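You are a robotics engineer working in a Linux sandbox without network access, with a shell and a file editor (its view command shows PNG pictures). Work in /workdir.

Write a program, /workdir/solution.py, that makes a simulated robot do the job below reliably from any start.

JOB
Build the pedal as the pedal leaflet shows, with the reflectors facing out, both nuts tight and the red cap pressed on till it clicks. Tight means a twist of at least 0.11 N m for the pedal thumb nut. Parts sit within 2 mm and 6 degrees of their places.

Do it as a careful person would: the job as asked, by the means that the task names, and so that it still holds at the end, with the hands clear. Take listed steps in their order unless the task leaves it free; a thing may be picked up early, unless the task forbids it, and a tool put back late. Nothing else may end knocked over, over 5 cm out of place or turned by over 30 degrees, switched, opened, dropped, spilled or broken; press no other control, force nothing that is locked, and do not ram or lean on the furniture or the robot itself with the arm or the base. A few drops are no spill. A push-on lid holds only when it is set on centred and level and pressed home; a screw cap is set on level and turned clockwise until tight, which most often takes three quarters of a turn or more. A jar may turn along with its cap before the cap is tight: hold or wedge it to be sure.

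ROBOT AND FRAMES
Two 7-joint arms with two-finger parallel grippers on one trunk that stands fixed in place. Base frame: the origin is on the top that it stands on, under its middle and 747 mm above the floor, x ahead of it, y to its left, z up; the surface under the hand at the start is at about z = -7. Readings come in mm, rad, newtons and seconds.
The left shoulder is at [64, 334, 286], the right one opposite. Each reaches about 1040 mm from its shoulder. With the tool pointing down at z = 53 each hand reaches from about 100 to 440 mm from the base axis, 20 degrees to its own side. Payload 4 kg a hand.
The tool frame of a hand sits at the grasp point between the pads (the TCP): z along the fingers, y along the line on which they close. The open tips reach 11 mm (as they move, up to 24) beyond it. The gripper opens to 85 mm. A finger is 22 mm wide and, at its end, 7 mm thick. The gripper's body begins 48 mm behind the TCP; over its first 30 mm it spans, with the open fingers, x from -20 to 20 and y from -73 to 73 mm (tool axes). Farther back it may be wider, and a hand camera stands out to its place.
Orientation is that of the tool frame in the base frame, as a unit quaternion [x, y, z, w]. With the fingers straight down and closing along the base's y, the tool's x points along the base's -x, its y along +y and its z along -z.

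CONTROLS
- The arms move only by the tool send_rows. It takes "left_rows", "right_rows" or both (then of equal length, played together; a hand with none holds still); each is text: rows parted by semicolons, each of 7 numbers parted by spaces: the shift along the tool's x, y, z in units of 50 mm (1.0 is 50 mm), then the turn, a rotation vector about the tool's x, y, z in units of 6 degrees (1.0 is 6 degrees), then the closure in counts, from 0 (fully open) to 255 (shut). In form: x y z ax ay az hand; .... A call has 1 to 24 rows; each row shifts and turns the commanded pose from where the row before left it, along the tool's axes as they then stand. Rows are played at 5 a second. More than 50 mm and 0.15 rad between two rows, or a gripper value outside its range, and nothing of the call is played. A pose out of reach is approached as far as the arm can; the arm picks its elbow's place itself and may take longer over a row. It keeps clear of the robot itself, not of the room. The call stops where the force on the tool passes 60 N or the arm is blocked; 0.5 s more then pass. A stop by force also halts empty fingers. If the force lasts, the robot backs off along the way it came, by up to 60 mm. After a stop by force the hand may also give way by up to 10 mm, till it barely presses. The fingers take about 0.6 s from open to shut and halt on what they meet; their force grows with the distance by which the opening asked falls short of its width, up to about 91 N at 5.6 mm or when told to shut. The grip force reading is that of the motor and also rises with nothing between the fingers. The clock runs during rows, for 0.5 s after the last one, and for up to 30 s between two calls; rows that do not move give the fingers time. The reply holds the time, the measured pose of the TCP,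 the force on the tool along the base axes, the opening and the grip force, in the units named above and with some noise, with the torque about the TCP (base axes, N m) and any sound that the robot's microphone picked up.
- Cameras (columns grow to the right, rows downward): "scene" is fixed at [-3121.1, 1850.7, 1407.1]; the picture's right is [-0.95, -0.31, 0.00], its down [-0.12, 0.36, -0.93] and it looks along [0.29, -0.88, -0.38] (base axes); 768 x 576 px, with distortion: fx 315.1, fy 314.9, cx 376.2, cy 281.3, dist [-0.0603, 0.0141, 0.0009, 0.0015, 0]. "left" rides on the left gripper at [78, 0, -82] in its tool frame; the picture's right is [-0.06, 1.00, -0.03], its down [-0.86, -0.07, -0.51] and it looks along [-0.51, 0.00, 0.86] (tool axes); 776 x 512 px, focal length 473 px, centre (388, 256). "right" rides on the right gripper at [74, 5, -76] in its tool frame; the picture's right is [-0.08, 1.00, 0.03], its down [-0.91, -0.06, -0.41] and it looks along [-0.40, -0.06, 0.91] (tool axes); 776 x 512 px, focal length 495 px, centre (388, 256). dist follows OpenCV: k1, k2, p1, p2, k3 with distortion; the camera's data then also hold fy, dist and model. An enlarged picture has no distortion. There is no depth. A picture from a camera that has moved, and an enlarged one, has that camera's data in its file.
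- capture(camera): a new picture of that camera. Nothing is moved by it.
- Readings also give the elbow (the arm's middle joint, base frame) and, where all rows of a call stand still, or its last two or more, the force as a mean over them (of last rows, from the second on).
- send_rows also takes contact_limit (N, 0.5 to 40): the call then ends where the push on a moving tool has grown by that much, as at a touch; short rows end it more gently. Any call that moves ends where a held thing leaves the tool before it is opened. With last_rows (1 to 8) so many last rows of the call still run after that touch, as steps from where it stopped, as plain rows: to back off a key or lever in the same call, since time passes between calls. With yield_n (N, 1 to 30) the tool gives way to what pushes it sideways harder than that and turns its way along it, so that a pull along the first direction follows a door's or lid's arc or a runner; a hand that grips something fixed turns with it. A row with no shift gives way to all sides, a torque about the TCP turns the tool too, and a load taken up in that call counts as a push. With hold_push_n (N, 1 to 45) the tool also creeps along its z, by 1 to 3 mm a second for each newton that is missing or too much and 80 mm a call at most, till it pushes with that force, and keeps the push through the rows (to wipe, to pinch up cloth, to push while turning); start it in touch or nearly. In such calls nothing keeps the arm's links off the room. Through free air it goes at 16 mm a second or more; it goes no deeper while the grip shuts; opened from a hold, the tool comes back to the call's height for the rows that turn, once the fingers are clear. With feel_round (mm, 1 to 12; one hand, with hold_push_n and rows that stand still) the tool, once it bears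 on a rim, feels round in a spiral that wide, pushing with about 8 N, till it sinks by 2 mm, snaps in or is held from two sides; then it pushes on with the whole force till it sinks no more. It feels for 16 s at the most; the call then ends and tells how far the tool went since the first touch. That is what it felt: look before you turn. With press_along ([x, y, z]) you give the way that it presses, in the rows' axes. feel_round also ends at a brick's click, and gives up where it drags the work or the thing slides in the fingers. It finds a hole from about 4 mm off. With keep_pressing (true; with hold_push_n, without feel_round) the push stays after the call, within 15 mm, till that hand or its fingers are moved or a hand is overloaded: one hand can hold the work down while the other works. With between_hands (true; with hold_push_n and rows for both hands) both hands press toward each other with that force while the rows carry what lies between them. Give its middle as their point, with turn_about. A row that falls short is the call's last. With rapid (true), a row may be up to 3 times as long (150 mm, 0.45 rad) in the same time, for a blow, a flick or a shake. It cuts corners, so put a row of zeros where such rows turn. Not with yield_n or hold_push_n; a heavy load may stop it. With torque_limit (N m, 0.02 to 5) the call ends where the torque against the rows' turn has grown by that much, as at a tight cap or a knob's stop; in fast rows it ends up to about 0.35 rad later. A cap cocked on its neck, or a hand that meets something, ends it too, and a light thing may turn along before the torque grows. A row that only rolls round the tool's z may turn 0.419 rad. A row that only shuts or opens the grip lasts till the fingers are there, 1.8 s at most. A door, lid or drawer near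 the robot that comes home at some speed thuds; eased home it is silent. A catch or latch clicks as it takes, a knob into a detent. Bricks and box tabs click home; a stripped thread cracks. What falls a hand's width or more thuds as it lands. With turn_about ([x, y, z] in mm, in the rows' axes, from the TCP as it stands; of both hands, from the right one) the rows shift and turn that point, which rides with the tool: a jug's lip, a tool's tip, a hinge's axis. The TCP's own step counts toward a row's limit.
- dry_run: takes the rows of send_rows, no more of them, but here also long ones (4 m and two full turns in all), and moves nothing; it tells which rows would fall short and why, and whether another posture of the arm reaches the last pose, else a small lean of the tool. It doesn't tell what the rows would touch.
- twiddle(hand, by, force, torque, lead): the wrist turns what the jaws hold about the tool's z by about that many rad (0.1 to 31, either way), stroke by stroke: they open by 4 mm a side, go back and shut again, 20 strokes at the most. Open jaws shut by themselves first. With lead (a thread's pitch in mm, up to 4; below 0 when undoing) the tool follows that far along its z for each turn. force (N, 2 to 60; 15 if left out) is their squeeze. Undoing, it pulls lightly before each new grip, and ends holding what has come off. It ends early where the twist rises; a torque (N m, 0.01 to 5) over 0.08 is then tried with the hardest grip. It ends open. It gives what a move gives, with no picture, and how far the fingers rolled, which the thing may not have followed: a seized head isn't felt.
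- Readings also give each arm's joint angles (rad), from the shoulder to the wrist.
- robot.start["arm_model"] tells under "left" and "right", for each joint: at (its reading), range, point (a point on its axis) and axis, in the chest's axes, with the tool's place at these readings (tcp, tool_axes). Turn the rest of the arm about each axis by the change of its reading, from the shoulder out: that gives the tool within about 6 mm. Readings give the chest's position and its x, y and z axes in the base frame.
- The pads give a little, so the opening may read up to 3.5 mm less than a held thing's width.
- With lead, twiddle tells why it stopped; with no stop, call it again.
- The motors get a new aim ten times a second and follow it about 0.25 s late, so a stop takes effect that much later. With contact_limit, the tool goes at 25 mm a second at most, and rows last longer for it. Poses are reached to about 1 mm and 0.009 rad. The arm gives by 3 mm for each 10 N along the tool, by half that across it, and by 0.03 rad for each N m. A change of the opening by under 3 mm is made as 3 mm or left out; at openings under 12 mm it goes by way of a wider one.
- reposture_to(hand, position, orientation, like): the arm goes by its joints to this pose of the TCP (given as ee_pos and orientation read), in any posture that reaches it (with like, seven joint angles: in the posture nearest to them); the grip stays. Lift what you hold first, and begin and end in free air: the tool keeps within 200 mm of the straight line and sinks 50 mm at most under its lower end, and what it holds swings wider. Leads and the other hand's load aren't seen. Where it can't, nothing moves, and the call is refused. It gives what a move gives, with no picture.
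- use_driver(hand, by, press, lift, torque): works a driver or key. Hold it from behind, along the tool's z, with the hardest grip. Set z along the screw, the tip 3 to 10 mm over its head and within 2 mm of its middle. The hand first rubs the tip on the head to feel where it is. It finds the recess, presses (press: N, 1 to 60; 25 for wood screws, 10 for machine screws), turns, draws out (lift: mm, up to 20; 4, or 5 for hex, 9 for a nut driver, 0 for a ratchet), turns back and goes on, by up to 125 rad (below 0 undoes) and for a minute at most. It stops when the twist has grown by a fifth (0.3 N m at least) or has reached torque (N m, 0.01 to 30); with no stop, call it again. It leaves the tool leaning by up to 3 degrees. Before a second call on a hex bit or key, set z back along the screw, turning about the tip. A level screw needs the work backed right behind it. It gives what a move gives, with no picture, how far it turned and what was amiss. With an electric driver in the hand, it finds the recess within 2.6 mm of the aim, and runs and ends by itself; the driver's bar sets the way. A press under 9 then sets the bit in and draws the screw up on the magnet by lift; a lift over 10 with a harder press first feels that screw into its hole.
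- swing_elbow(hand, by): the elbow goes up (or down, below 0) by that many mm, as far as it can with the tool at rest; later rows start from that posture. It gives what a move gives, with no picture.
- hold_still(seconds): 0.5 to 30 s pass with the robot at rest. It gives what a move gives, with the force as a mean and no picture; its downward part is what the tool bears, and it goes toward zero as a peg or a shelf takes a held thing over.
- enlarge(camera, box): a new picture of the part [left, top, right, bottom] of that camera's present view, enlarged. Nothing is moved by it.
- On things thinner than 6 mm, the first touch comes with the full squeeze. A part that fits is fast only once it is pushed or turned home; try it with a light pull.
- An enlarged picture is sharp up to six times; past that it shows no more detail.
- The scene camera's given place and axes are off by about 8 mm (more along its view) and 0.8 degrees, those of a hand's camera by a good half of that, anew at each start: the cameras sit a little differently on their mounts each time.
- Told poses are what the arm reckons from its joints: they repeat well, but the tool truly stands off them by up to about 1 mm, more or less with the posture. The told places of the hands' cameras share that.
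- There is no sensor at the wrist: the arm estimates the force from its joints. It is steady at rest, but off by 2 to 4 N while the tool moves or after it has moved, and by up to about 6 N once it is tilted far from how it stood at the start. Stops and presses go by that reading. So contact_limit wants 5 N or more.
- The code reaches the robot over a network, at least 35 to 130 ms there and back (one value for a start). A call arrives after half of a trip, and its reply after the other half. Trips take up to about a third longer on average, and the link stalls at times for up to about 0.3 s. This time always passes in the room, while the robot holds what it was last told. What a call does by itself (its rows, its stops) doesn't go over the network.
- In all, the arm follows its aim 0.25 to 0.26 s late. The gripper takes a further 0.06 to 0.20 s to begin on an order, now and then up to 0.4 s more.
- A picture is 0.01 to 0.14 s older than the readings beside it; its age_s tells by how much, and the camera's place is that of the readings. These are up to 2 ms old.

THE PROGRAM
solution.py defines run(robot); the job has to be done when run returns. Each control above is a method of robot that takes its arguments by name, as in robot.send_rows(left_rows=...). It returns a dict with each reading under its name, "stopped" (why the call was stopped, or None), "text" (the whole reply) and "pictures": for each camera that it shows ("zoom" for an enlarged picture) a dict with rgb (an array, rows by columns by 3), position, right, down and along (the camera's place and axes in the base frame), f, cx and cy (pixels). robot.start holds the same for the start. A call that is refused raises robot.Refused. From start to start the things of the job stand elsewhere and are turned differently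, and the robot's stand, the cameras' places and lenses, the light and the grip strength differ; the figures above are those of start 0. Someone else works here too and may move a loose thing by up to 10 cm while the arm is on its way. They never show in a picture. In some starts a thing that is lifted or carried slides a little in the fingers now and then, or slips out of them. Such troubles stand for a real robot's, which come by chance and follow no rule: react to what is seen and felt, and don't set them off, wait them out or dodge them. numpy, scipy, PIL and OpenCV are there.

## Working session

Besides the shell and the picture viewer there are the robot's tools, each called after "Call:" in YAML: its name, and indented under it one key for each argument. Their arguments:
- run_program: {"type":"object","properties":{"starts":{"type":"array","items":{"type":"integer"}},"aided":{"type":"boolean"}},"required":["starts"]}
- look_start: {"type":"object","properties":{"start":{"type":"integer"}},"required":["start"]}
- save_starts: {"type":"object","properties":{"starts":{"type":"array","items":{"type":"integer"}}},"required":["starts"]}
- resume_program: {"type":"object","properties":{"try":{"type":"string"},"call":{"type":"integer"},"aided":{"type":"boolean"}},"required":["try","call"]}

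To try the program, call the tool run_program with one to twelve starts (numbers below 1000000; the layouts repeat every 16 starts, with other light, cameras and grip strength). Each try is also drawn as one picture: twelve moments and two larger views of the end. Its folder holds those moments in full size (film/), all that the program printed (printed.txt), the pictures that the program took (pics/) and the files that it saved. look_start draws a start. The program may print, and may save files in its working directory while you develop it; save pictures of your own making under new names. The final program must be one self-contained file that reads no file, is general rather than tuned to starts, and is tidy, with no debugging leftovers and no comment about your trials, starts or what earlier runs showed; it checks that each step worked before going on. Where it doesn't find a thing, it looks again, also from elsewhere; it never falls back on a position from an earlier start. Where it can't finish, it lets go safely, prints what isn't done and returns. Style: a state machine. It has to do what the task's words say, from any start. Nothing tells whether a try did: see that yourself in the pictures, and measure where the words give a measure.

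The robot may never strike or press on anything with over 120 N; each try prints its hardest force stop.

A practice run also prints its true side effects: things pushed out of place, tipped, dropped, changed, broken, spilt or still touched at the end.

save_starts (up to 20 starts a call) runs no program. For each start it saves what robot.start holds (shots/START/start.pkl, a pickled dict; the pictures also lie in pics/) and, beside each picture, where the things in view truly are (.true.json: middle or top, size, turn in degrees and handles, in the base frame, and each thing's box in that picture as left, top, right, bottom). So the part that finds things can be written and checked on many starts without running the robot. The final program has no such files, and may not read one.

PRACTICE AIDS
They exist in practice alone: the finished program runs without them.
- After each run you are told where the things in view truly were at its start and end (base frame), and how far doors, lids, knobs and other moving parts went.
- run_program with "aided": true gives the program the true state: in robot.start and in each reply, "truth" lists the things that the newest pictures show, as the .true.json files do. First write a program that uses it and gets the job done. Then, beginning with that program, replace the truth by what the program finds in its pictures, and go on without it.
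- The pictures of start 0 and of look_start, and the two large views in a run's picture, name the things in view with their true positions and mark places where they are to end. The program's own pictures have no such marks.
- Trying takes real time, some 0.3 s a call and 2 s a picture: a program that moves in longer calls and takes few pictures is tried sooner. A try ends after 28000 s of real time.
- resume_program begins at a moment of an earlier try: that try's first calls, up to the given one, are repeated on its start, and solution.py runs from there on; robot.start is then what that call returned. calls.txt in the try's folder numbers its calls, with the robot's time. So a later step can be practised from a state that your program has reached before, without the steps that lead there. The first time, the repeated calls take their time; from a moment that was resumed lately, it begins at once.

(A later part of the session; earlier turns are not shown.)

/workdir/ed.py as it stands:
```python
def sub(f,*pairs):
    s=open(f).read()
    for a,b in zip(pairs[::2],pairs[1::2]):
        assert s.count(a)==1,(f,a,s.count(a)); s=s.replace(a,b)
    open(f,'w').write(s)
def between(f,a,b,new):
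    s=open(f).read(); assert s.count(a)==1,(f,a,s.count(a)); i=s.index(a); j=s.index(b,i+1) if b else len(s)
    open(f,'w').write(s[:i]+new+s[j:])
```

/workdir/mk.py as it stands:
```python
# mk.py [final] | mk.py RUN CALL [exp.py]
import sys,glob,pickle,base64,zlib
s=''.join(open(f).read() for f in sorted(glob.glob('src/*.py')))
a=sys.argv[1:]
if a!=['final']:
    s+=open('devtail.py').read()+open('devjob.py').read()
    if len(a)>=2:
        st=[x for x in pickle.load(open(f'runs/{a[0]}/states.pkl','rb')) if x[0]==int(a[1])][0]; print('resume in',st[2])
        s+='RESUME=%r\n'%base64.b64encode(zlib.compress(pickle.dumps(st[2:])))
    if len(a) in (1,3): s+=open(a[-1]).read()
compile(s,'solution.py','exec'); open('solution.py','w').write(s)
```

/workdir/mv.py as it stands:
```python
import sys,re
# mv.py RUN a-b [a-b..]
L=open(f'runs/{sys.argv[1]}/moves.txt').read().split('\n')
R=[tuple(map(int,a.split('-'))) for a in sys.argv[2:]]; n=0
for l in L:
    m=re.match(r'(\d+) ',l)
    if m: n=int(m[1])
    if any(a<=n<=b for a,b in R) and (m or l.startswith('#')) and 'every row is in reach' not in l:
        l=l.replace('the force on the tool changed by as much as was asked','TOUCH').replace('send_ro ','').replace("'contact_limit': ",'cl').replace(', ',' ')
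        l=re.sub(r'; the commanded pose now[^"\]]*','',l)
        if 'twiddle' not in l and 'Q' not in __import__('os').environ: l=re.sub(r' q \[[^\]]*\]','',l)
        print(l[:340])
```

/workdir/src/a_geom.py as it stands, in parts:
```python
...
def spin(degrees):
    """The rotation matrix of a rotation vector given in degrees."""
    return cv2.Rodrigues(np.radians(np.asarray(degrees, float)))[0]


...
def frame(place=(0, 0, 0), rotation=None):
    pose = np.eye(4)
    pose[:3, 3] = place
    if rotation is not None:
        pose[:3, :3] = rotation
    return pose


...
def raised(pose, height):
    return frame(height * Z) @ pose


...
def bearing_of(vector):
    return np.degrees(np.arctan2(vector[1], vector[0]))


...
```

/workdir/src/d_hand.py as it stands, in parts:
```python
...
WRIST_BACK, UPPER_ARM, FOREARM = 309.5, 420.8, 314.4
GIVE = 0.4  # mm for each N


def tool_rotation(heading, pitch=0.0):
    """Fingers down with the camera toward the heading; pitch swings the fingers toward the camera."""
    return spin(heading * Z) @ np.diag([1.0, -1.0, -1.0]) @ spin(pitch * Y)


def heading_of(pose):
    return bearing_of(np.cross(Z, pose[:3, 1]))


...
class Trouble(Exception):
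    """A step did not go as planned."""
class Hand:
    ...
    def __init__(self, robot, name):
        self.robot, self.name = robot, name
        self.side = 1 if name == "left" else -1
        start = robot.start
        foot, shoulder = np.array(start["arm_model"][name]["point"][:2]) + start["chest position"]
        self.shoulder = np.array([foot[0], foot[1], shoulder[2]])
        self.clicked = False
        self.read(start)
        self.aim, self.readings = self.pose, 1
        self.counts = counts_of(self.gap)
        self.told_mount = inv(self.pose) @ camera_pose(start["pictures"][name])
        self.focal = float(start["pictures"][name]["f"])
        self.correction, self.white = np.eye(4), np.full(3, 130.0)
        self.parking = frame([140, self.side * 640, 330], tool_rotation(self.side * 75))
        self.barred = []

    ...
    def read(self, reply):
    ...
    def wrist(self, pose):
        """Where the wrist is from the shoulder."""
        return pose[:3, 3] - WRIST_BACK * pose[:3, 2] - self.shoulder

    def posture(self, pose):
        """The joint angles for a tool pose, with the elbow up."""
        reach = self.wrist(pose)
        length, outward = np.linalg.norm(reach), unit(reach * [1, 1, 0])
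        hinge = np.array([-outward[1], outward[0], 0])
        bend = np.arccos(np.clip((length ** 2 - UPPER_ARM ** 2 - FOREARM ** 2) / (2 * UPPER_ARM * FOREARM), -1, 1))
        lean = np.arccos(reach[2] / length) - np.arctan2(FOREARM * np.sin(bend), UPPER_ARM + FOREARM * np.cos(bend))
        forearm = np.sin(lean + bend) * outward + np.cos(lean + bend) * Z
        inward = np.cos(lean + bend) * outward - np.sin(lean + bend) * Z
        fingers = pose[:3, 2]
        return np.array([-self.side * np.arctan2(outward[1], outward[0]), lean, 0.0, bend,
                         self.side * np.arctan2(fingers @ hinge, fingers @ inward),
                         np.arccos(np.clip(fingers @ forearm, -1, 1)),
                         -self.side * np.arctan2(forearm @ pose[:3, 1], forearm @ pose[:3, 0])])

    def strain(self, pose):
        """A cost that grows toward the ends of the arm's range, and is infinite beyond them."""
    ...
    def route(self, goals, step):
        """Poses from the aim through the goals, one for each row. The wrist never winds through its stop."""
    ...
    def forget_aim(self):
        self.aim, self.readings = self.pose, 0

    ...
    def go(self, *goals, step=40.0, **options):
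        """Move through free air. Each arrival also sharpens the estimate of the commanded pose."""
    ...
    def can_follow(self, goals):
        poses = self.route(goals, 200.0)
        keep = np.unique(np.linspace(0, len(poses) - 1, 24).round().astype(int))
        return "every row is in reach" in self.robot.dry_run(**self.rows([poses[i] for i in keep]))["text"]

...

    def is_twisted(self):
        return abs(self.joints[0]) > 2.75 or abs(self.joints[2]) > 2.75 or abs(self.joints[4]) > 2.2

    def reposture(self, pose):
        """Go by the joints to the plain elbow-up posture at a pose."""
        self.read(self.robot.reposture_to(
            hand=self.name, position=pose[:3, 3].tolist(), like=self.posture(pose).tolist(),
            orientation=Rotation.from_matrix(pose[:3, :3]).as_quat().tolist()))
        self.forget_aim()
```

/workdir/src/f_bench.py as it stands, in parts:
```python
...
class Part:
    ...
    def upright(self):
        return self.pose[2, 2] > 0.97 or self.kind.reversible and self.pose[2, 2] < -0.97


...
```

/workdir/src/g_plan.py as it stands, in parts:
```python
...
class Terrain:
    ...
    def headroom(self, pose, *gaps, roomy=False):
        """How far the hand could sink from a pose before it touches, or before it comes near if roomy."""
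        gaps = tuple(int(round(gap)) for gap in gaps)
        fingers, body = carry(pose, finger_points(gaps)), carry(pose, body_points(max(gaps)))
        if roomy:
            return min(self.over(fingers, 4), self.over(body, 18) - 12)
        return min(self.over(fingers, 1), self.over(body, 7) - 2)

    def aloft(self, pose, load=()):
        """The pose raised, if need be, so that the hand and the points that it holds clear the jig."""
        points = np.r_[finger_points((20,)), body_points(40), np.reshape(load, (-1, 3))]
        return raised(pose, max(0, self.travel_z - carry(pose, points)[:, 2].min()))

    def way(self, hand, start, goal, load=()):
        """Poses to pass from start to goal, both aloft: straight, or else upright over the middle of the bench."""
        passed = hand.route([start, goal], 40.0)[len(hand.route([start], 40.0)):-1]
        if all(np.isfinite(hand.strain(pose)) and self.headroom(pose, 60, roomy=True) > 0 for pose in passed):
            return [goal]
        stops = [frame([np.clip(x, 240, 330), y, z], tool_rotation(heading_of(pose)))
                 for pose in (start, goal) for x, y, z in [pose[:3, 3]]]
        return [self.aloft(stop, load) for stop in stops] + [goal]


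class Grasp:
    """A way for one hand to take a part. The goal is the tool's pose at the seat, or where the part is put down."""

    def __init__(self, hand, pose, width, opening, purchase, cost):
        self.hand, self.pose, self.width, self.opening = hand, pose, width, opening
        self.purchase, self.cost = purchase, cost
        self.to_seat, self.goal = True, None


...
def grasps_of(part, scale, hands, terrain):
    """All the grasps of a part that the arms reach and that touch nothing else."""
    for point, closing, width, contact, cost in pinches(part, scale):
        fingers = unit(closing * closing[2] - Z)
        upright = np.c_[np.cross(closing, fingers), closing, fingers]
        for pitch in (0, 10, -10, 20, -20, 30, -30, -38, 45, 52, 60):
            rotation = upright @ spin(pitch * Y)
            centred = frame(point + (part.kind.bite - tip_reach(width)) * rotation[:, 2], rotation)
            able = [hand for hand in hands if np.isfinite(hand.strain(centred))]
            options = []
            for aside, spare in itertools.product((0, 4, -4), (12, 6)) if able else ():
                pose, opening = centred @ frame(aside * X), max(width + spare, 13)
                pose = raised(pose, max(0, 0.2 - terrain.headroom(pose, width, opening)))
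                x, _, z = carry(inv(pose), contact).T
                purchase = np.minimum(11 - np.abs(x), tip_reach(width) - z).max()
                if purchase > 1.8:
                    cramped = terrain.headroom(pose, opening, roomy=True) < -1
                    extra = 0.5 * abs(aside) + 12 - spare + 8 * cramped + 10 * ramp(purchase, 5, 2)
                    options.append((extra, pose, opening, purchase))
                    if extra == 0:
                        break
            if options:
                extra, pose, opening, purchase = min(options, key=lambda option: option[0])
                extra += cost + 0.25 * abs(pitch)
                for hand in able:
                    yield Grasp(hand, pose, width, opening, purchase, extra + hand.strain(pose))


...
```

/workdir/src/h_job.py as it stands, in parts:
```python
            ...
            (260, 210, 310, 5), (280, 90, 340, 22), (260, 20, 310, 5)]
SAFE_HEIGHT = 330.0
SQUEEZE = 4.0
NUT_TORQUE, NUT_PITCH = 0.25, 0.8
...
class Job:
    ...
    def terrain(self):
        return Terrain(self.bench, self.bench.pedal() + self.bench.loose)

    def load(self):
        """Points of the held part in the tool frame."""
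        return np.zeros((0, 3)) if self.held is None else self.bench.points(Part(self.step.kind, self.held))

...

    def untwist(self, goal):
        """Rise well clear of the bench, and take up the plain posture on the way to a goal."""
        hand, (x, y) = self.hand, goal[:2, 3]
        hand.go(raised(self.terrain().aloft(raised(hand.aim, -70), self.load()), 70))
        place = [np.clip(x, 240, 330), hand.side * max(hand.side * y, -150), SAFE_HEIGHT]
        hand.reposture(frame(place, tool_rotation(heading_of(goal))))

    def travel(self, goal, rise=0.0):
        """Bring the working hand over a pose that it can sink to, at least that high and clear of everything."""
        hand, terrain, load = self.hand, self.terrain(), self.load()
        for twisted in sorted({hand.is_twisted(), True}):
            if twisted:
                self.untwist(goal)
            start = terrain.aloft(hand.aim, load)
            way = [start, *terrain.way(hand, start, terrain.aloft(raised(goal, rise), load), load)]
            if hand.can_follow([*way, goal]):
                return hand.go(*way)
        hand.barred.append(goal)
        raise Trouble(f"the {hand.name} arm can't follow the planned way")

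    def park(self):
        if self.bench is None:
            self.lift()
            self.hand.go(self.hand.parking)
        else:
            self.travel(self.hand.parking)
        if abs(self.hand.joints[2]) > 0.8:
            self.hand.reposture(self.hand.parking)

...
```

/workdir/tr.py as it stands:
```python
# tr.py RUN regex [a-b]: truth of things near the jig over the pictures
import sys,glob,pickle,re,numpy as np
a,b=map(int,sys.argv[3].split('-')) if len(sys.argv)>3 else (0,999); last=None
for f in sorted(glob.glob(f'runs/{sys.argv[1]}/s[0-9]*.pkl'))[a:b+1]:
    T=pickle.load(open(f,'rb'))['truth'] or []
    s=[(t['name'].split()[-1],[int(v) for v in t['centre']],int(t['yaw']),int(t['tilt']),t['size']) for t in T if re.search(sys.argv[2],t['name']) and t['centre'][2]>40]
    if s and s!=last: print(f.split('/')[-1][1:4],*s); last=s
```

View /workdir/start0/pics/000_scene.png

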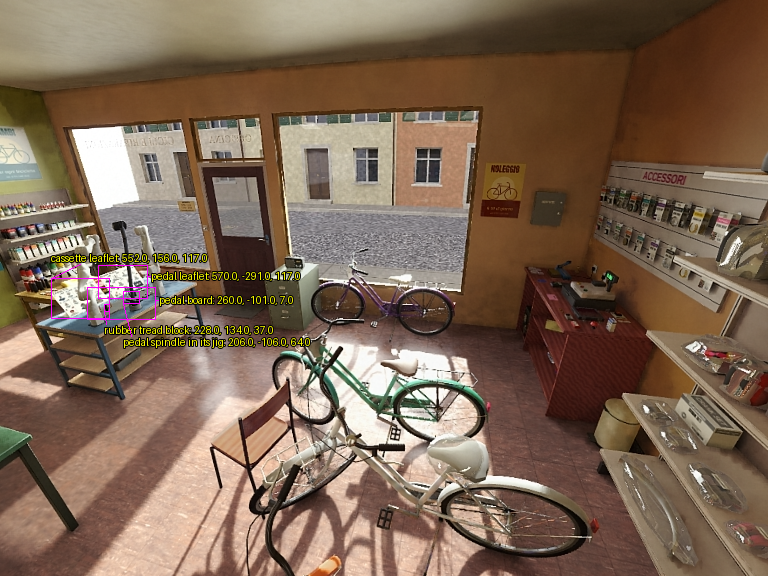

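```bash
cd /workdir && python3 mv.py 025_start0 102-163 | cut -c1-130; python3 tr.py 025_start0 'barrel|bearing|jig' 22-31 | cut -c1-250
```

```text
102 enlarge pic 28
# INSERT
103 t186 r 3 193  [204.0 -107.8 191.9] F [-0.6 -0.2 0.7] g 24.8 52.1 
104 t189 r 11 193 {cl7} [204.3 -107.6 180.9] F [1.3 0.8 0.7] g 24.8 51.8 
105 t192 r 15 193 {cl10} [204.8 -107.8 122.2] F [-1.0 -1.6 2.0] g 24.8 52.3 
106 t194 r 2 193  [204.7 -107.9 123.4] F [0.3 -0.1 -0.5] g 24.8 51.9 
107 t195 r 6 193 {cl7} [204.9 -107.8 119.7] F [-1.3 -0.9 3.2] g 24.8 52.0 ["stopped in row 4 (right hand): TOUCH"]
108 t197 r 8 193 {'hold_push_n': 25 'press_along': [0.0030847445089848434 -0.005519753460341641 0.9999800081366885]} [205.3 -106.8
109 t198 r 2 193  [205.1 -107.5 121.6] F [-1.0 0.7 0.6] g 24.8 51.7 
110 t199 r 2 193  [204.5 -107.6 125.4] F [1.3 0.8 -0.2] g 24.8 51.7 
111 t201 r 6 193 {cl7} [205.0 -107.5 119.6] F [0.1 0.5 2.4] g 24.8 51.6 ["stopped in row 6 (right hand): TOUCH"]
112 t203 r 8 193 {'hold_push_n': 25 'press_along': [0.001733850017969173 -0.0070034727053766375 0.9999739722283677]} [204.6 -107.0
113 t204 r 2 193  [204.7 -107.5 121.6] F [1.2 -0.1 0.0] g 24.8 52.0 
114 t205 r 2 193  [204.8 -107.2 124.9] F [1.2 1.0 0.6] g 24.8 52.6 
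115 t207 r 6 193 {cl7} [204.6 -107.3 119.6] F [0.9 0.0 2.3] g 24.8 52.0 ["stopped in row 6 (right hand): TOUCH"]
116 t210 r 8 193 {'hold_push_n': 25 'press_along': [0.004552697928392481 -0.0068740340262684885 0.9999660097212199]} [205.0 -107.2
117 t211 r 2 193  [204.8 -107.6 121.2] F [0.4 2.9 0.4] g 24.8 51.4 
118 t212 r 2 193  [204.9 -107.3 124.9] F [0.8 0.8 0.3] g 24.8 51.8 
119 t213 r 6 193 {cl7} [205.0 -107.1 119.5] F [-0.4 0.7 2.3] g 24.8 52.2 ["stopped in row 6 (right hand): TOUCH"]
120 t216 r 8 193 {'hold_push_n': 25 'press_along': [0.005902317839415767 -0.005398461438490031 0.9999680091174017]} [205.3 -106.7 
121 t217 r 2 193  [205.0 -107.2 121.8] F [0.0 -0.6 1.1] g 24.8 51.6 
122 t218 r 2 193  [204.5 -107.1 125.9] F [3.0 0.7 1.5] g 24.8 51.7 
123 t220 r 6 193 {cl7} [204.4 -107.3 119.6] F [-1.1 0.6 2.1] g 24.8 52.1 ["stopped in row 6 (right hand): TOUCH"]
124 t222 r 8 193 {'hold_push_n': 25 'press_along': [0.006275203934116366 -0.013887943358976106 0.9998838666789475]} [204.5 -106.7 
125 t223 r 2 193  [204.3 -107.1 121.6] F [1.5 1.5 0.2] g 24.8 51.7 
126 t224 r 2 193  [204.7 -107.8 124.5] F [0.4 1.2 -1.5] g 24.8 51.8 
127 t226 r 6 193 {cl7} [205.0 -107.5 119.6] F [-1.9 -0.4 3.8] g 24.8 51.8 ["stopped in row 5 (right hand): TOUCH"]
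128 t228 r 8 193 {'hold_push_n': 25 'press_along': [-0.001349635598388435 -0.0014756015875713557 0.9999980005398542]} [205.5 -107.
129 t229 r 2 193  [205.1 -107.9 121.9] F [-0.4 1.0 0.0] g 24.8 51.8 
130 t230 r 2 193  [203.6 -106.7 125.8] F [1.9 -0.2 0.4] g 24.8 51.5 
131 t232 r 6 193 {cl7} [204.3 -106.6 119.7] F [0.4 0.5 1.7] g 24.8 51.6 ["stopped in row 6 (right hand): TOUCH"]
132 t234 r 8 193 {'hold_push_n': 25 'press_along': [0.009142541902484218 -0.013719809273863506 0.9998640811435573]} [204.6 -106.1 
133 t235 r 2 193  [204.3 -106.7 121.6] F [0.5 0.2 0.3] g 24.8 51.5 
134 t236 r 2 193  [204.6 -107.6 125.1] F [2.3 1.3 0.8] g 24.8 51.7 
135 t238 r 6 193 {cl7} [204.5 -107.7 119.4] F [0.8 0.4 3.8] g 24.8 51.8 ["stopped in row 6 (right hand): TOUCH"]
136 t240 r 8 193 {'hold_push_n': 25 'press_along': [-0.0052850962485414986 -0.008720508792996396 0.9999480088904797]} [204.5 -107.
137 t241 r 2 193  [204.4 -107.9 122.0] F [2.5 1.8 -0.3] g 24.8 51.7 
138 t242 r 2 193  [205.8 -106.7 125.5] F [-0.6 1.3 0.4] g 24.8 51.3 
139 t244 r 6 193 {cl7} [205.6 -107.0 119.4] F [0.3 1.4 2.1] g 24.8 52.0 ["stopped in row 6 (right hand): TOUCH"]
140 t246 r 8 193 {'hold_push_n': 25 'press_along': [0.004172322726264043 0.0016073538437548112 0.9999900040183848]} [206.0 -106.7 
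141 t248 r 2 193  [205.5 -107.1 121.5] F [1.0 0.9 -0.3] g 24.8 51.6 
142 t248 r 2 193  [203.7 -107.1 125.1] F [1.5 0.1 1.1] g 24.8 52.3 
143 t250 r 6 193 {cl7} [204.2 -107.0 119.6] F [1.4 1.1 1.7] g 24.8 52.6 ["stopped in row 6 (right hand): TOUCH"]
144 t253 r 8 193 {'hold_push_n': 25 'press_along': [0.007646559048428206 -0.012386426108251287 0.9998940476785447]} [204.1 -106.5 
145 t254 r 2 193  [204.2 -106.7 121.5] F [-0.4 0.6 1.3] g 24.8 52.1 
146 t255 r 2 193  [204.9 -107.8 125.1] F [0.3 0.9 0.5] g 24.8 51.6 
147 t256 r 6 193 {cl7} [205.1 -107.8 119.3] F [1.5 -0.2 5.0] g 24.8 52.1 ["stopped in row 6 (right hand): TOUCH"]
148 t259 r 8 193 {'hold_push_n': 25 'press_along': [-0.005525912726617481 -0.0030832991300691736 0.9999799785770777]} [205.2 -107.
149 t260 r 2 193  [205.2 -108.0 122.3] F [-0.4 2.7 1.8] g 24.8 51.5 
150 t261 r 2 193  [204.8 -107.0 126.0] F [-1.4 0.6 -0.5] g 24.8 51.4 
151 t263 r 6 193 {cl7} [204.7 -106.8 119.6] F [0.3 -0.2 2.1] g 24.8 52.2 ["stopped in row 6 (right hand): TOUCH"]
152 t265 r 8 193 {'hold_push_n': 25 'press_along': [0.00886525532656093 -0.008096452696615268 0.9999279247534426]} [204.9 -106.4 1
153 t266 r 2 193  [204.7 -106.9 121.4] F [-0.4 0.2 0.6] g 24.8 52.3 
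154 t267 r 1 157  [204.7 -107.0 121.4] F [-0.4 0.2 1.2] g 32.8 0.3 
155 t269 r 5 157  [205.3 -106.5 167.7] F [-0.6 -0.3 1.7] g 32.8 0.2 
# PRESS
157 t270 r 4 157  [204.8 -105.9 216.0] F [-0.1 -0.7 0.4] g 32.8 0.0 
158 t272 r 1 210  [204.7 -105.9 215.9] F [0.0 -0.3 0.9] g 14.8 0.2 
159 t276 r 21 210 {cl7} [205.4 -105.8 139.0] F [-1.0 -0.3 2.2] g 14.8 0.7 ["stopped in row 21 (right hand): TOUCH"]
160 t280 r 15 210 {'hold_push_n': 45 'press_along': [0.00269926310117338 0.002951194323949562 0.9999920021834039]} [205.5 -103.1 1
161 t281 r 2 210  [205.0 -106.4 136.3] F [-0.7 -0.6 0.4] g 14.8 0.0 
162 t282 r 4 210  [204.8 -106.2 168.9] F [-0.1 0.2 0.7] g 14.8 0.1 
163 t284 r 2 210  [205.7 -103.2 164.8] F [0.9 -0.3 0.8] g 14.8 0.1 
# CHECK
022 ('bearing', [205, -106, 145], -112, 0, [19.0, 19.0, 6.0]) ('jig', [206, -106, 64], -85, 0, [129.0, 89.0, 118.0])
023 ('bearing', [206, -106, 49], -99, 0, [19.0, 19.0, 6.0]) ('jig', [206, -106, 64], -85, 0, [129.0, 89.0, 118.0])
024 ('jig', [206, -106, 64], -85, 0, [129.0, 89.0, 118.0])
028 ('bearing', [206, -106, 49], -99, 0, [19.0, 19.0, 6.0]) ('barrel', [204, -106, 172], -30, 1, [25.0, 24.0, 63.0]) ('jig', [206, -106, 64], -85, 0, [129.0, 89.0, 118.0])
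029 ('barrel', [206, -106, 77], -29, 0, [25.0, 24.0, 63.0]) ('jig', [206, -106, 64], -85, 0, [129.0, 89.0, 118.0])
030 ('jig', [206, -106, 64], -85, 0, [129.0, 89.0, 118.0])
```

```bash
cd /workdir && python3 mv.py 025_start12 105-150 | grep -v "l 2 \|r 2 " | cut -c1-130; python3 tr.py 025_start12 'barrel|bearing|jig' 22-31 | cut -c1-250; grep -A3 "^CARRY barrel" runs/025_start*/log.txt | cut -c1-220
```

```text
105 enlarge pic 28
# INSERT
106 t191 r 3 195  [187.4 -54.5 189.4] F [0.4 -1.9 -0.6] g 23.7 26.2 
107 t194 r 11 195 {cl7} [187.3 -55.1 179.3] F [0.5 -2.1 -0.1] g 23.7 26.2 
108 t198 r 15 195 {cl10} [187.6 -55.0 121.9] F [0.6 -1.1 -0.7] g 23.7 26.5 
110 t200 r 6 195 {cl7} [188.0 -54.7 120.0] F [0.1 -0.4 -0.1] g 23.7 26.4 ["stopped in row 4 (right hand): TOUCH"]
111 t202 r 8 195 {'hold_push_n': 25 'press_along': [0.3559971656467593 -0.0013472172667679527 0.9344860635970503]} [188.3 -53.8 11
114 t206 r 6 195 {cl7} [187.4 -54.5 119.9] F [-0.3 -1.4 -0.6] g 23.7 26.3 ["stopped in row 5 (right hand): TOUCH"]
115 t208 r 8 195 {'hold_push_n': 25 'press_along': [0.36020892981970154 0.0029961408186185146 0.932866844741703]} [187.3 -53.9 119
118 t211 r 6 195 {cl7} [188.1 -55.5 119.9] F [-0.3 -1.5 -0.4] g 23.7 26.2 ["stopped in row 5 (right hand): TOUCH"]
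119 t214 r 8 195 {'hold_push_n': 25 'press_along': [0.35608726108475797 0.00318970022613696 0.9344472635230001]} [188.0 -54.6 119.
122 t217 r 6 195 {cl7} [188.6 -55.2 119.8] F [0.4 -1.7 -1.2] g 23.7 26.2 ["stopped in row 5 (right hand): TOUCH"]
123 t219 r 8 195 {'hold_push_n': 25 'press_along': [0.3559718875943466 -0.0023703478675362877 0.9344936579204292]} [189.0 -54.3 11
126 t223 r 6 195 {cl7} [187.2 -54.9 119.8] F [1.3 -1.7 -0.5] g 23.7 26.5 ["stopped in row 5 (right hand): TOUCH"]
127 t225 r 8 195 {'hold_push_n': 25 'press_along': [0.35468423525648074 -0.002201405620482433 0.9349835544403011]} [186.8 -54.4 11
130 t229 r 6 195 {cl7} [189.5 -55.5 119.5] F [1.0 -1.3 1.1] g 23.7 25.8 ["stopped in row 5 (right hand): TOUCH"]
131 t231 r 8 195 {'hold_push_n': 25 'press_along': [0.3577071955034732 0.008097830273719492 0.9337986867788465]} [189.4 -55.1 119.
134 t235 r 6 195 {cl7} [187.6 -54.5 119.7] F [0.8 -1.8 1.0] g 23.7 26.6 ["stopped in row 5 (right hand): TOUCH"]
135 t237 r 8 195 {'hold_push_n': 25 'press_along': [0.3573111346011283 -0.0004975531972288283 0.9339852812174669]} [187.4 -53.3 11
138 t241 r 6 195 {cl7} [187.8 -54.8 118.8] F [1.3 -0.8 -0.6] g 23.7 26.2 ["stopped in row 6 (right hand): TOUCH"]
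139 t243 r 8 195 {'hold_push_n': 25 'press_along': [0.34817274018410216 -0.0016874866757613238 0.9374288748387329]} [187.9 -54.4 1
141 t246 r 1 159  [188.1 -55.2 113.8] F [0.8 -2.1 0.4] g 32.0 0.1 
142 t247 r 5 159  [187.2 -56.8 168.4] F [0.1 -2.3 -1.0] g 31.6 0.0 
# PRESS
144 t249 r 5 159  [189.0 -59.5 216.4] F [-0.5 -0.4 0.7] g 31.6 0.0 
145 t250 r 1 210  [188.8 -59.4 216.8] F [-0.6 -0.5 0.5] g 14.8 0.0 
146 t255 r 21 210 {cl7} [188.4 -58.6 134.5] F [-0.6 -1.1 0.8] g 14.8 0.4 ["stopped in row 21 (right hand): TOUCH"]
147 t259 r 15 210 {'hold_push_n': 45 'press_along': [-0.0014418687899401155 -0.0013858738854764215 0.9999980001819834]} [188.7 -57
149 t261 r 4 210  [188.8 -59.5 168.7] F [0.5 -2.1 -1.3] g 14.8 0.1 
# CHECK
022 ('bearing', [189, -58, 147], 5, 0, [18.0, 18.0, 6.0]) ('jig', [188, -58, 66], -92, 0, [125.0, 87.0, 115.0])
023 ('bearing', [188, -59, 52], 8, 0, [18.0, 18.0, 6.0]) ('jig', [188, -58, 66], -92, 0, [125.0, 87.0, 115.0])
028 ('bearing', [188, -59, 52], 8, 0, [18.0, 18.0, 6.0]) ('barrel', [188, -59, 172], -62, 0, [24.0, 23.0, 62.0]) ('jig', [188, -58, 66], -92, 0, [125.0, 87.0, 115.0])
029 ('bearing', [188, -58, 52], 9, 0, [18.0, 18.0, 6.0]) ('barrel', [188, -59, 79], -60, 0, [24.0, 23.0, 62.0]) ('jig', [188, -58, 66], -92, 0, [125.0, 87.0, 115.0])
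runs/025_start0/log.txt:CARRY barrel call 99 t180
runs/025_start0/log.txt-    follow_jig #28 0.0s jig m0.63 [ 204.88 -106.22   45.62] yaw-84.9 tilt[0. 0.] | err[-1.1 -0.2 -0. ] yaw-85 tilt0 sz0.004
runs/025_start0/log.txt-    find_in_hand #28 0.0s barrel m0.61 d[ 0.37 -0.24  0.23] r[ 0.48  0.15 -0.  ] | err[-0.2  0.4  0.1] yaw-30 tilt1 sz0.003
runs/025_start0/log.txt-INSERT barrel call 102 t184
--
runs/025_start12/log.txt:CARRY barrel call 102 t185
runs/025_start12/log.txt-    follow_jig #28 0.0s jig m0.75 [188.02 -59.09  48.52] yaw-92.4 tilt[-0.  0.] | err[ 0.  -1.1  0.4] yaw-92 tilt0 sz0.003
runs/025_start12/log.txt-    find_in_hand #28 0.0s barrel m0.63 d[ 0.27  0.13 -0.1 ] r[ 0.19  0.99 -0.  ] | err[-0.5  0.2  0.3] yaw-62 tilt0 sz-0.007
runs/025_start12/log.txt-INSERT barrel call 105 t190
--
runs/025_start4/log.txt:CARRY barrel call 141 t239
runs/025_start4/log.txt-    follow_jig #44 0.0s jig m0.74 [208.73 -66.    44.63] yaw-92.5 tilt[0. 0.] | err[-0.3  0.  -0.4] yaw-93 tilt0 sz0.002
runs/025_start4/log.txt-    find_in_hand #44 0.0s barrel m0.67 d[0.27 0.02 0.29] r[-0.04 -0.02  0.  ] | err[-0.5  0.6 -0. ] yaw37 tilt0 sz-0.004
runs/025_start4/log.txt-INSERT barrel call 144 t243
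```

```bash
cd /workdir && cat ed.py && python3 - <<'E'
from ed import *
between('src/h_job.py','    def untwist(self, goal):','    def travel(','''    def untwist(self):
        """Go to where the upper arm can stand upright: there the shoulder unwinds without swinging the hand."""
        hand = self.hand
        hand.go(raised(self.terrain().aloft(raised(hand.aim, -30), self.load()), 30),
                hand.resting(np.clip(bearing_of(hand.wrist(hand.aim)), -55, 55)))
        hand.straighten()

''')
sub('src/h_job.py','self.untwist(goal)','self.untwist()',
'self.hand.reposture(self.hand.parking)','self.hand.straighten()',
'SAFE_HEIGHT = 330.0\n','')
sub('src/d_hand.py','GIVE = 0.4  # mm for each N\n','GIVE = 0.4  # mm for each N\nSAFE_HEIGHT = 330.0\n',
'frame([140, self.side * 640, 330], tool_rotation(self.side * 75))','self.resting(self.side * 75)',
'''    def posture(self, pose):''','''    def resting(self, bearing):
        """The pose, high over the bench and at that bearing from the shoulder, where the upper arm stands upright."""
        return frame(self.shoulder * [1, 1, 0] + spin(bearing * Z) @ [315, 0, SAFE_HEIGHT], tool_rotation(bearing))

    def posture(self, pose):''')
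between('src/d_hand.py','    def is_twisted(self):',None,'''    def is_twisted(self):
        return abs(self.joints[0]) > 2.75 or abs(self.joints[2]) > 2.95 or abs(self.joints[4]) > 2.2

    def straighten(self):
        """Take up the plain elbow-up posture where the tool stands, if the arm finds a way to it."""
        pose = self.aim
        for _ in range(3):
            with contextlib.suppress(self.robot.Refused):
                self.read(self.robot.reposture_to(
                    hand=self.name, position=pose[:3, 3].tolist(), like=self.posture(pose).tolist(),
                    orientation=Rotation.from_matrix(pose[:3, :3]).as_quat().tolist()))
                break
            with contextlib.suppress(self.robot.Refused):
                self.read(self.robot.swing_elbow(hand=self.name, by=100))
        self.forget_aim()
''')
sub('src/g_plan.py','able = [hand for hand in hands if np.isfinite(hand.strain(centred))]',
 'able = [hand for hand in hands if np.isfinite(hand.strain(centred) + hand.strain(raised(centred, 140)))]')
E
head -20 src/a_geom.py; cat src/f_bench.py
```

```text
def sub(f,*pairs):
    s=open(f).read()
    for a,b in zip(pairs[::2],pairs[1::2]):
        assert s.count(a)==1,(f,a,s.count(a)); s=s.replace(a,b)
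    open(f,'w').write(s)
def between(f,a,b,new):
    s=open(f).read(); assert s.count(a)==1,(f,a,s.count(a)); i=s.index(a); j=s.index(b,i+1) if b else len(s)
    open(f,'w').write(s[:i]+new+s[j:])
import enum
import functools
import itertools

import cv2
import numpy as np
from scipy.spatial.transform import Rotation

# --------------------------------------------------------------------------- frames

X, Y, Z = np.eye(3)


def unit(v):
    return v / (np.linalg.norm(v, axis=-1, keepdims=True) + 1e-12)


def wrap(degrees, period=360.0):
    return (degrees + period / 2) % period - period / 2



# --------------------------------------------------------------------------- what is known of the bench


class Part:
    """A part where it was last seen, and how sure that sighting is."""

    def __init__(self, kind, pose, merit=0.0):
        self.kind, self.pose, self.merit = kind, pose, merit

    @property
    def upright(self):
        return self.pose[2, 2] > 0.97 or self.kind.reversible and self.pose[2, 2] < -0.97


def best_of(parts):
    return max(parts, key=lambda part: part.merit)


class Bench:
    """The board, the jig with what has been fitted to it, and the loose parts."""

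    def __init__(self, board, scale, columns):
        self.board, self.scale, self.columns = board, scale, columns
        self.jig = None
        self.fitted, self.loose = [], []
        self.off_table = None

    @property
    def board_z(self):
        return self.board[2, 3]

    @property
    def table_z(self):
        return self.board_z - self.scale * BOARD_THICKNESS

    def sized(self, pose):
        return pose @ grow(self.scale)

    def middle(self, part):
        return carry(self.sized(part.pose), part.kind.middle)

    def points(self, part):
        return carry(self.sized(part.pose), part.kind.shape.points)

    def pedal(self):
        """The jig and the parts on it, whose poses are kept relative to it."""
        return [Part(JIG, self.jig)] + [Part(part.kind, self.jig @ part.pose) for part in self.fitted]

    def screens(self, parts):
        return [(part.kind.shape, self.sized(part.pose)) for part in parts]

    def beyond(self, places, pose, outline):
        """About how far each place lies outside an outline's box; negative within."""
        local = carry(inv(self.sized(pose)), places)[..., :2]
        return np.maximum(local - outline.max(0), outline.min(0) - local).max(-1)

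    def board_colour(self, views):
        points = carry(self.sized(self.board), level_grid([-340.0, -90.0], [341, 91], 20, 0).reshape(-1, 3))
        return np.median(np.concatenate([sample(v.rgb, v.project(points)[None])[0, v.shows(points)] for v in views]), 0)

    def map_table(self, views):
        """Notes how far each place lies from the open blue top: there stand leaflets, or the table ends."""
        stack = Stack(views, WORK_AREA, 5.0, self.table_z)
        layer = stack.layer(self.table_z)
        on_board = self.beyond(stack.places, self.board, BOARD_OUTLINE) < 5
        top = cv2.morphologyEx(np.uint8(on_board | (layer[BLUE] > 0.3)), cv2.MORPH_OPEN, np.ones((3, 3)))
        labels = cv2.connectedComponents(top)[1]
        top = np.uint8(labels == np.median(labels[on_board]))
        top = cv2.morphologyEx(top, cv2.MORPH_CLOSE, cv2.getStructuringElement(cv2.MORPH_ELLIPSE, (13, 13)))
        self.off_table = 5 * cv2.distanceTransform(1 - top, cv2.DIST_L2, 3)

    def distance_off_table(self, places):
        return sample(self.off_table, (places[..., :2] - WORK_AREA[0]) / 5)

    def supports(self, stack, kind):
        """The heights on which a thing of this kind may rest, each with the stack's cells that it covers."""
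        places, scale = stack.places, self.scale
        off_board = self.beyond(places, self.board, BOARD_OUTLINE)
        on_table = (off_board > 0) & (self.distance_off_table(places) < 30)
        for column in self.columns:
            on_table &= np.linalg.norm(places[..., :2] - column, axis=-1) > 55
        levels = [(self.table_z, on_table), (self.board_z, off_board < 4)]
        if kind is not JIG:
            off_foot = self.beyond(places, self.jig, FOOT_OUTLINE)
            off_pedal = self.beyond(places, self.jig, stadium(90, 24))
            levels = [(z, covered & (off_foot > 0)) for z, covered in levels]
            levels.append((self.board_z + scale * FOOT_HEIGHT, (off_foot < 2) & (off_pedal > 3)))
            kinds = [part.kind for part in self.fitted]
            levels.append((self.jig[2, 3] + scale * (BODY_TOP * (BLOCK in kinds) + 3 * (PLATE in kinds)), off_pedal < 0))
            levels += [(self.board_z + scale * height, self.beyond(places, self.board, outline) < kind.size[0] / 3)
                       for outline, height, user in FIXTURES if user is kind]
        return [(z, covered.ravel()) for z, covered in levels if covered.any()]

    def refine(self, views, part, shift, sink, tilt, reach, others=()):
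        """Fit a part's pose to the views, given how far off it may be: level, in height and in lean."""
        kind = part.kind
        is_round = abs(part.pose[2, 2]) > 0.97 and not kind.period
        yaw = 0 if is_round else np.degrees(min(shift, 4) / max(kind.size[:2].max() / 2, 6))
        pose, quality = fit_pose(views, kind.shape, part.pose, [shift, shift, sink, tilt, tilt, yaw], reach,
                                 self.screens(others), self.scale * kind.middle, self.scale)
        return Part(kind, pose, quality * self.colour_share(views, Part(kind, pose), others))

    def colour_share(self, views, part, others=()):
        """1 if the part's own colour shows where it should, down to 0. Bare metal just mustn't look warm."""
        metal = part.kind.colour is None or part.kind is BEARING and not part.upright
        core, shares = carry(self.sized(part.pose), part.kind.core), [[0.5]]
        for view in views if len(core) else ():
            shown = view.shows(core)
            for shape, pose in self.screens(others):
                shown &= ~shape.hides(carry(inv(pose), core), carry(inv(pose), view.camera[:3, 3]), 0)
            colours = colours_of(sample(view.rgb, view.project(core)[None])[0, shown], view.hand.white).T
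            shares.append(1 - 1.3 * (colours[AMBER] + colours[RED]) if metal else colours[part.kind.colour])
        return ramp(np.concatenate(shares).mean(), 0.1, 0.5)

    def find(self, views, stack, kind, tries):
        """Things of a kind that the views may show, the likeliest first."""
        found = []
        for score, pose in proposals(stack, kind, self.scale, self.supports(stack, kind), tries):
            middle = self.middle(Part(kind, pose))
            near = sorted((view for view in views if view.shows(middle[None])[0]),
                          key=lambda view: np.linalg.norm(view.camera[:3, 3] - middle) / view.focal)[:4]
            if near:
                part = self.refine(near, Part(kind, pose), 1.5 * stack.cell, 0.5, 0, 2 * stack.cell,
                                   [] if kind is JIG else self.pedal())
                found.append(Part(kind, part.pose, part.merit * np.sqrt(min(score, 1))))
        fitted = [] if kind is JIG else [part for part in self.pedal() if part.kind is kind]
        found = [part for part in found if not any(self.overlap(part, other) for other in fitted)]
        return sorted(found, key=lambda part: -part.merit)

    def find_jig(self, views):
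        """Look for the jig all over the bench; its x is kept toward where it pointed before."""
        found = self.find(views, Stack(views, WORK_AREA, 3.0, self.table_z), JIG, 2)
        if not found or found[0].merit < 0.3:
            raise Trouble("the jig is not to be seen")
        before = self.board if self.jig is None else self.jig
        self.jig = found[0].pose @ turn(180 * Z * (found[0].pose[:3, 0] @ before[:3, 0] < 0))

    def overlap(self, a, b):
        return any(one.kind.shape.distance(carry(inv(self.sized(one.pose)), [self.middle(other)]))[0] < 5
                   for one, other in ((a, b), (b, a)))

    def crowds(self, sighting, part):
        """Whether a new sighting of a part lies where another one is known to be."""
        return any(self.overlap(sighting, other) for other in self.loose if other is not part)

    def take_stock(self, views, wanted, mistaken):
        """List the loose parts anew. Sightings like those that proved mistaken count less."""
        stack = Stack(views, WORK_AREA, 1.5, self.table_z)
        sightings = [part for kind in dict.fromkeys(wanted) for part in self.find(views, stack, kind, 8)]
        for part in sightings:
            part.merit *= 0.6 ** sum(other.kind is part.kind and self.overlap(part, other) for other in mistaken)
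        self.loose, wanted = [], list(wanted)
        for part in sorted(sightings, key=lambda part: -part.merit):
            if part.merit > 0.12 and part.kind in wanted and not any(self.overlap(part, p) for p in self.loose):
                self.loose.append(part)
                wanted.remove(part.kind)

    def study(self, views, part):
        """The best reading of close views of a part's surroundings. It may lean on something there."""
        place, pedal = self.middle(part)[:2], self.pedal()
        stack = Stack(views, np.array([place - 75, place + 75]), 1.0, self.table_z)
        guesses = [guess for guess in self.find(views, stack, part.kind, 8) if not self.crowds(guess, part)]
        level = [self.refine(views, guess, 1, 0.7, 0, 1, pedal) for guess in guesses[:3] + [part]]
        best = best_of(level)
        if best.merit > 0.62:
            return best
        lean = 12 if part.kind.size.max() > 40 else 30
        starts = [Part(part.kind, nudged(one.pose, np.r_[0, 0, 2, tip], self.scale * part.kind.middle))
                  for one in level for tip in (0 * X, lean * X, -lean * X, lean * Y, -lean * Y)]
        leaning = best_of(self.refine(views, start, 3, 4, lean / 2, 5, pedal) for start in starts)
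        leaning = self.refine(views, leaning, 1, 1, lean / 6, 2, pedal)
        return leaning if leaning.merit > best.merit + 0.06 else best

    def twins(self, part, pivot):
        """The part, and the part turned about a pivot in the way that looks much the same from afar."""
        kind, about = part.kind, frame(self.scale * pivot)
        if kind.period != 360 and kind.reversible:
            return [part]
        return [part, Part(kind, part.pose @ about @ turn(180 * (Z if kind.period else X)) @ inv(about))]

    def confirm(self, view, part):
        """A loose part's pose in a close view from above."""
        return best_of(self.refine([view], twin, 2, 0.3, 0, 3.5, self.pedal())
                       for twin in self.twins(part, part.kind.centre))

    def follow_jig(self, view, others=()):
        """Measure the jig anew in a close view. Returns whether it was still about where it had been."""
        level = raised(self.jig, self.board_z + self.scale * JIG_RISE - self.jig[2, 3])
        seen = self.refine([view], Part(JIG, level), 2, 0.3, 0, 4, [*self.pedal()[1:], *others])
        if seen.merit > 0.35:
            self.jig = seen.pose
        return seen.merit > 0.35

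    def block_at(self, x):
        return next(part for part in self.fitted if part.kind is BLOCK and part.pose[0, 3] * x > 0)

    def follow_block(self, view, x, others=()):
        """Measure how the tread block on one side stands on its rod. Returns by how much it is turned."""
        block = self.block_at(x)
        rest = [part for part in self.pedal() if part.kind is not BLOCK]
        seen = self.refine([view], Part(BLOCK, self.jig @ block.pose), 0.8, 0.2, 0, 2, [*rest, *others])
        block.pose = inv(self.jig) @ seen.pose
        return wrap(bearing_of(block.pose[:3, 0]), 180)

    def seat(self, step):
        if step.kind is REFLECTOR:
            return self.jig @ self.block_at(step.x).pose @ frame(self.scale * SLOT_X * X)
        return self.jig @ frame(self.scale * (step.x * X + step.z * Z), spin(180 * Z * (step.x < 0)))

    def find_on_jig(self, view, step):
        """The best reading of a step's part on the jig: home, stuck on its way down, or the wrong way round."""
        seat, pedal = self.seat(step), self.pedal()
        readings = [self.refine([view], twin, 0.5, 1.0, 1.5, 1.5, pedal)
                    for height in np.arange(0, self.scale * (step.entry - step.z) + 2, 3)
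                    for twin in self.twins(Part(step.kind, raised(seat, height)), step.kind.middle)]
        return readings[0] if readings[0].merit > best_of(readings).merit - 0.04 else best_of(readings)

    def find_in_hand(self, view, kind, held):
        """Where a held part sits in the tool frame: about as it was taken, unless it has plainly slid."""
        pivot = carry(inv(held), (tip_reach(view.gap) - kind.bite) * Z)
        twist = 1.0 if kind.period else 0.1
        readings = []
        for sigma, reach, handicap in (([0.4, 0.7, 0.4, 0.7, 1.5, twist], 2, 0), ([0.7, 1, 5, 1.5, 8, twist], 9, 0.08)):
            pose, quality = fit_pose([view], kind.shape, view.tool @ held, sigma, reach, (), pivot, self.scale, view.tool)
            merit = quality * self.colour_share([view], Part(kind, pose)) - handicap
            readings.append(Part(kind, inv(view.tool) @ pose, merit))
        return best_of(readings)
```

```bash
cd /workdir && python3 - <<'E'
from ed import *
sub('src/a_geom.py','import enum\n','import contextlib\nimport enum\n')
between('src/h_job.py','    def untwist(self):','    def park(','''    def travel(self, goal, rise=0.0):
        """Bring the working hand over a pose that it can sink to, at least that high and clear of everything."""
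        hand, terrain, load = self.hand, self.terrain(), self.load()
        for twisted in sorted({hand.is_twisted(), True}):
            if twisted:
                hand.go(*terrain.way(hand, hand.resting(np.clip(bearing_of(hand.wrist(hand.aim)), -55, 55)), load))
                hand.straighten()
            way = terrain.way(hand, raised(goal, rise), load)
            if hand.can_follow([*way, goal]):
                return hand.go(*way)
        hand.barred.append(goal)
        raise Trouble(f"the {hand.name} arm can't follow the planned way")

''')
between('src/g_plan.py','    def way(self, hand, start, goal, load=()):','\n\nclass Grasp','''    def way(self, hand, goal, load=()):
        """Poses by which a hand rises and gets over a goal: straight, or else upright over the middle of the bench."""
        start, goal = self.aloft(hand.aim, load), self.aloft(goal, load)
        passed = hand.route([start, goal], 40.0)[len(hand.route([start], 40.0)):-1]
        if all(np.isfinite(hand.strain(pose)) and self.headroom(pose, 60, roomy=True) > 0 for pose in passed):
            return [start, goal]
        stops = [frame([np.clip(x, 240, 330), y, z], tool_rotation(heading_of(pose)))
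                 for pose in (start, goal) for x, y, z in [pose[:3, 3]]]
        return [start, *(self.aloft(stop, load) for stop in stops), goal]
''')
sub('src/d_hand.py','"""The pose, high over the bench and at that bearing from the shoulder, where the upper arm stands upright."""','"""A high pose where the upper arm stands upright, so that the shoulder unwinds without swinging the hand."""')
E
grep -n "\.way(" *.py src/*.py | grep -v solution; python3 mk.py; cat t2.py | head -40
```

```text
src/h_job.py:100:                hand.go(*terrain.way(hand, hand.resting(np.clip(bearing_of(hand.wrist(hand.aim)), -55, 55)), load))
src/h_job.py:102:            way = terrain.way(hand, raised(goal, rise), load)
exec(open('dev.py').read())
class R: start=pickle.load(open('shots/3/start.pkl','rb'))
hands=[Hand(R,'left'),Hand(R,'right')]; print([h.shoulder for h in hands])
def truthparts(b,T):
    out=[]
    for t in T:
        k=KN.get(t['name'])
        if k: Rm=spin(t['yaw']*Z)@spin(t['tilt']*(X if t['tilt'] else Y)); out.append(Part(k,frame(t['centre']-Rm@k.centre*b.scale,Rm),1))
    return out
for r in pickle.load(open('CAL.pkl','rb')):
    b,V,T=oldbench(r); 
    try: b.loose=[Part(KN[n],p,m) for n,p,m in pickle.load(open(f'v/loose_{r}.pkl','rb'))]
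    except FileNotFoundError:
        b.take_stock(V,[s.kind for s in LEAFLET],[]); pickle.dump([({v:k for k,v in KN.items()}[p.kind],p.pose,p.merit) for p in b.loose],open(f'v/loose_{r}.pkl','wb'))
    out=[]; t0=time.time()
    for st in LEAFLET:
        p=[p for p in b.loose if p.kind is st.kind][0]; seat=frame(b.scale*np.array([st.x,0,st.z]),spin(180*Z*(st.x<0)))
        try:
            g=plan_grasp(p,b.jig@seat,b,hands,[]); out.append('%s:%s%d/%d c%.0f%s'%(st.kind.name[-4:],g.hand.name[0].upper(),heading_of(g.pose),round(np.degrees(np.arcsin(g.pose[2,0]))),g.cost,'' if g.to_seat else ' STAGE(%d/%d)'%(heading_of(g.goal),round(np.degrees(np.arcsin(g.goal[2,0]))))))
        except Trouble as e: out.append('FAIL '+st.title+str(b.middle(p).round()))
        b.loose.remove(p); b.fitted.append(Part(st.kind,seat))
    print(r[9:],'%.1fs'%(time.time()-t0),' '.join(out))
```

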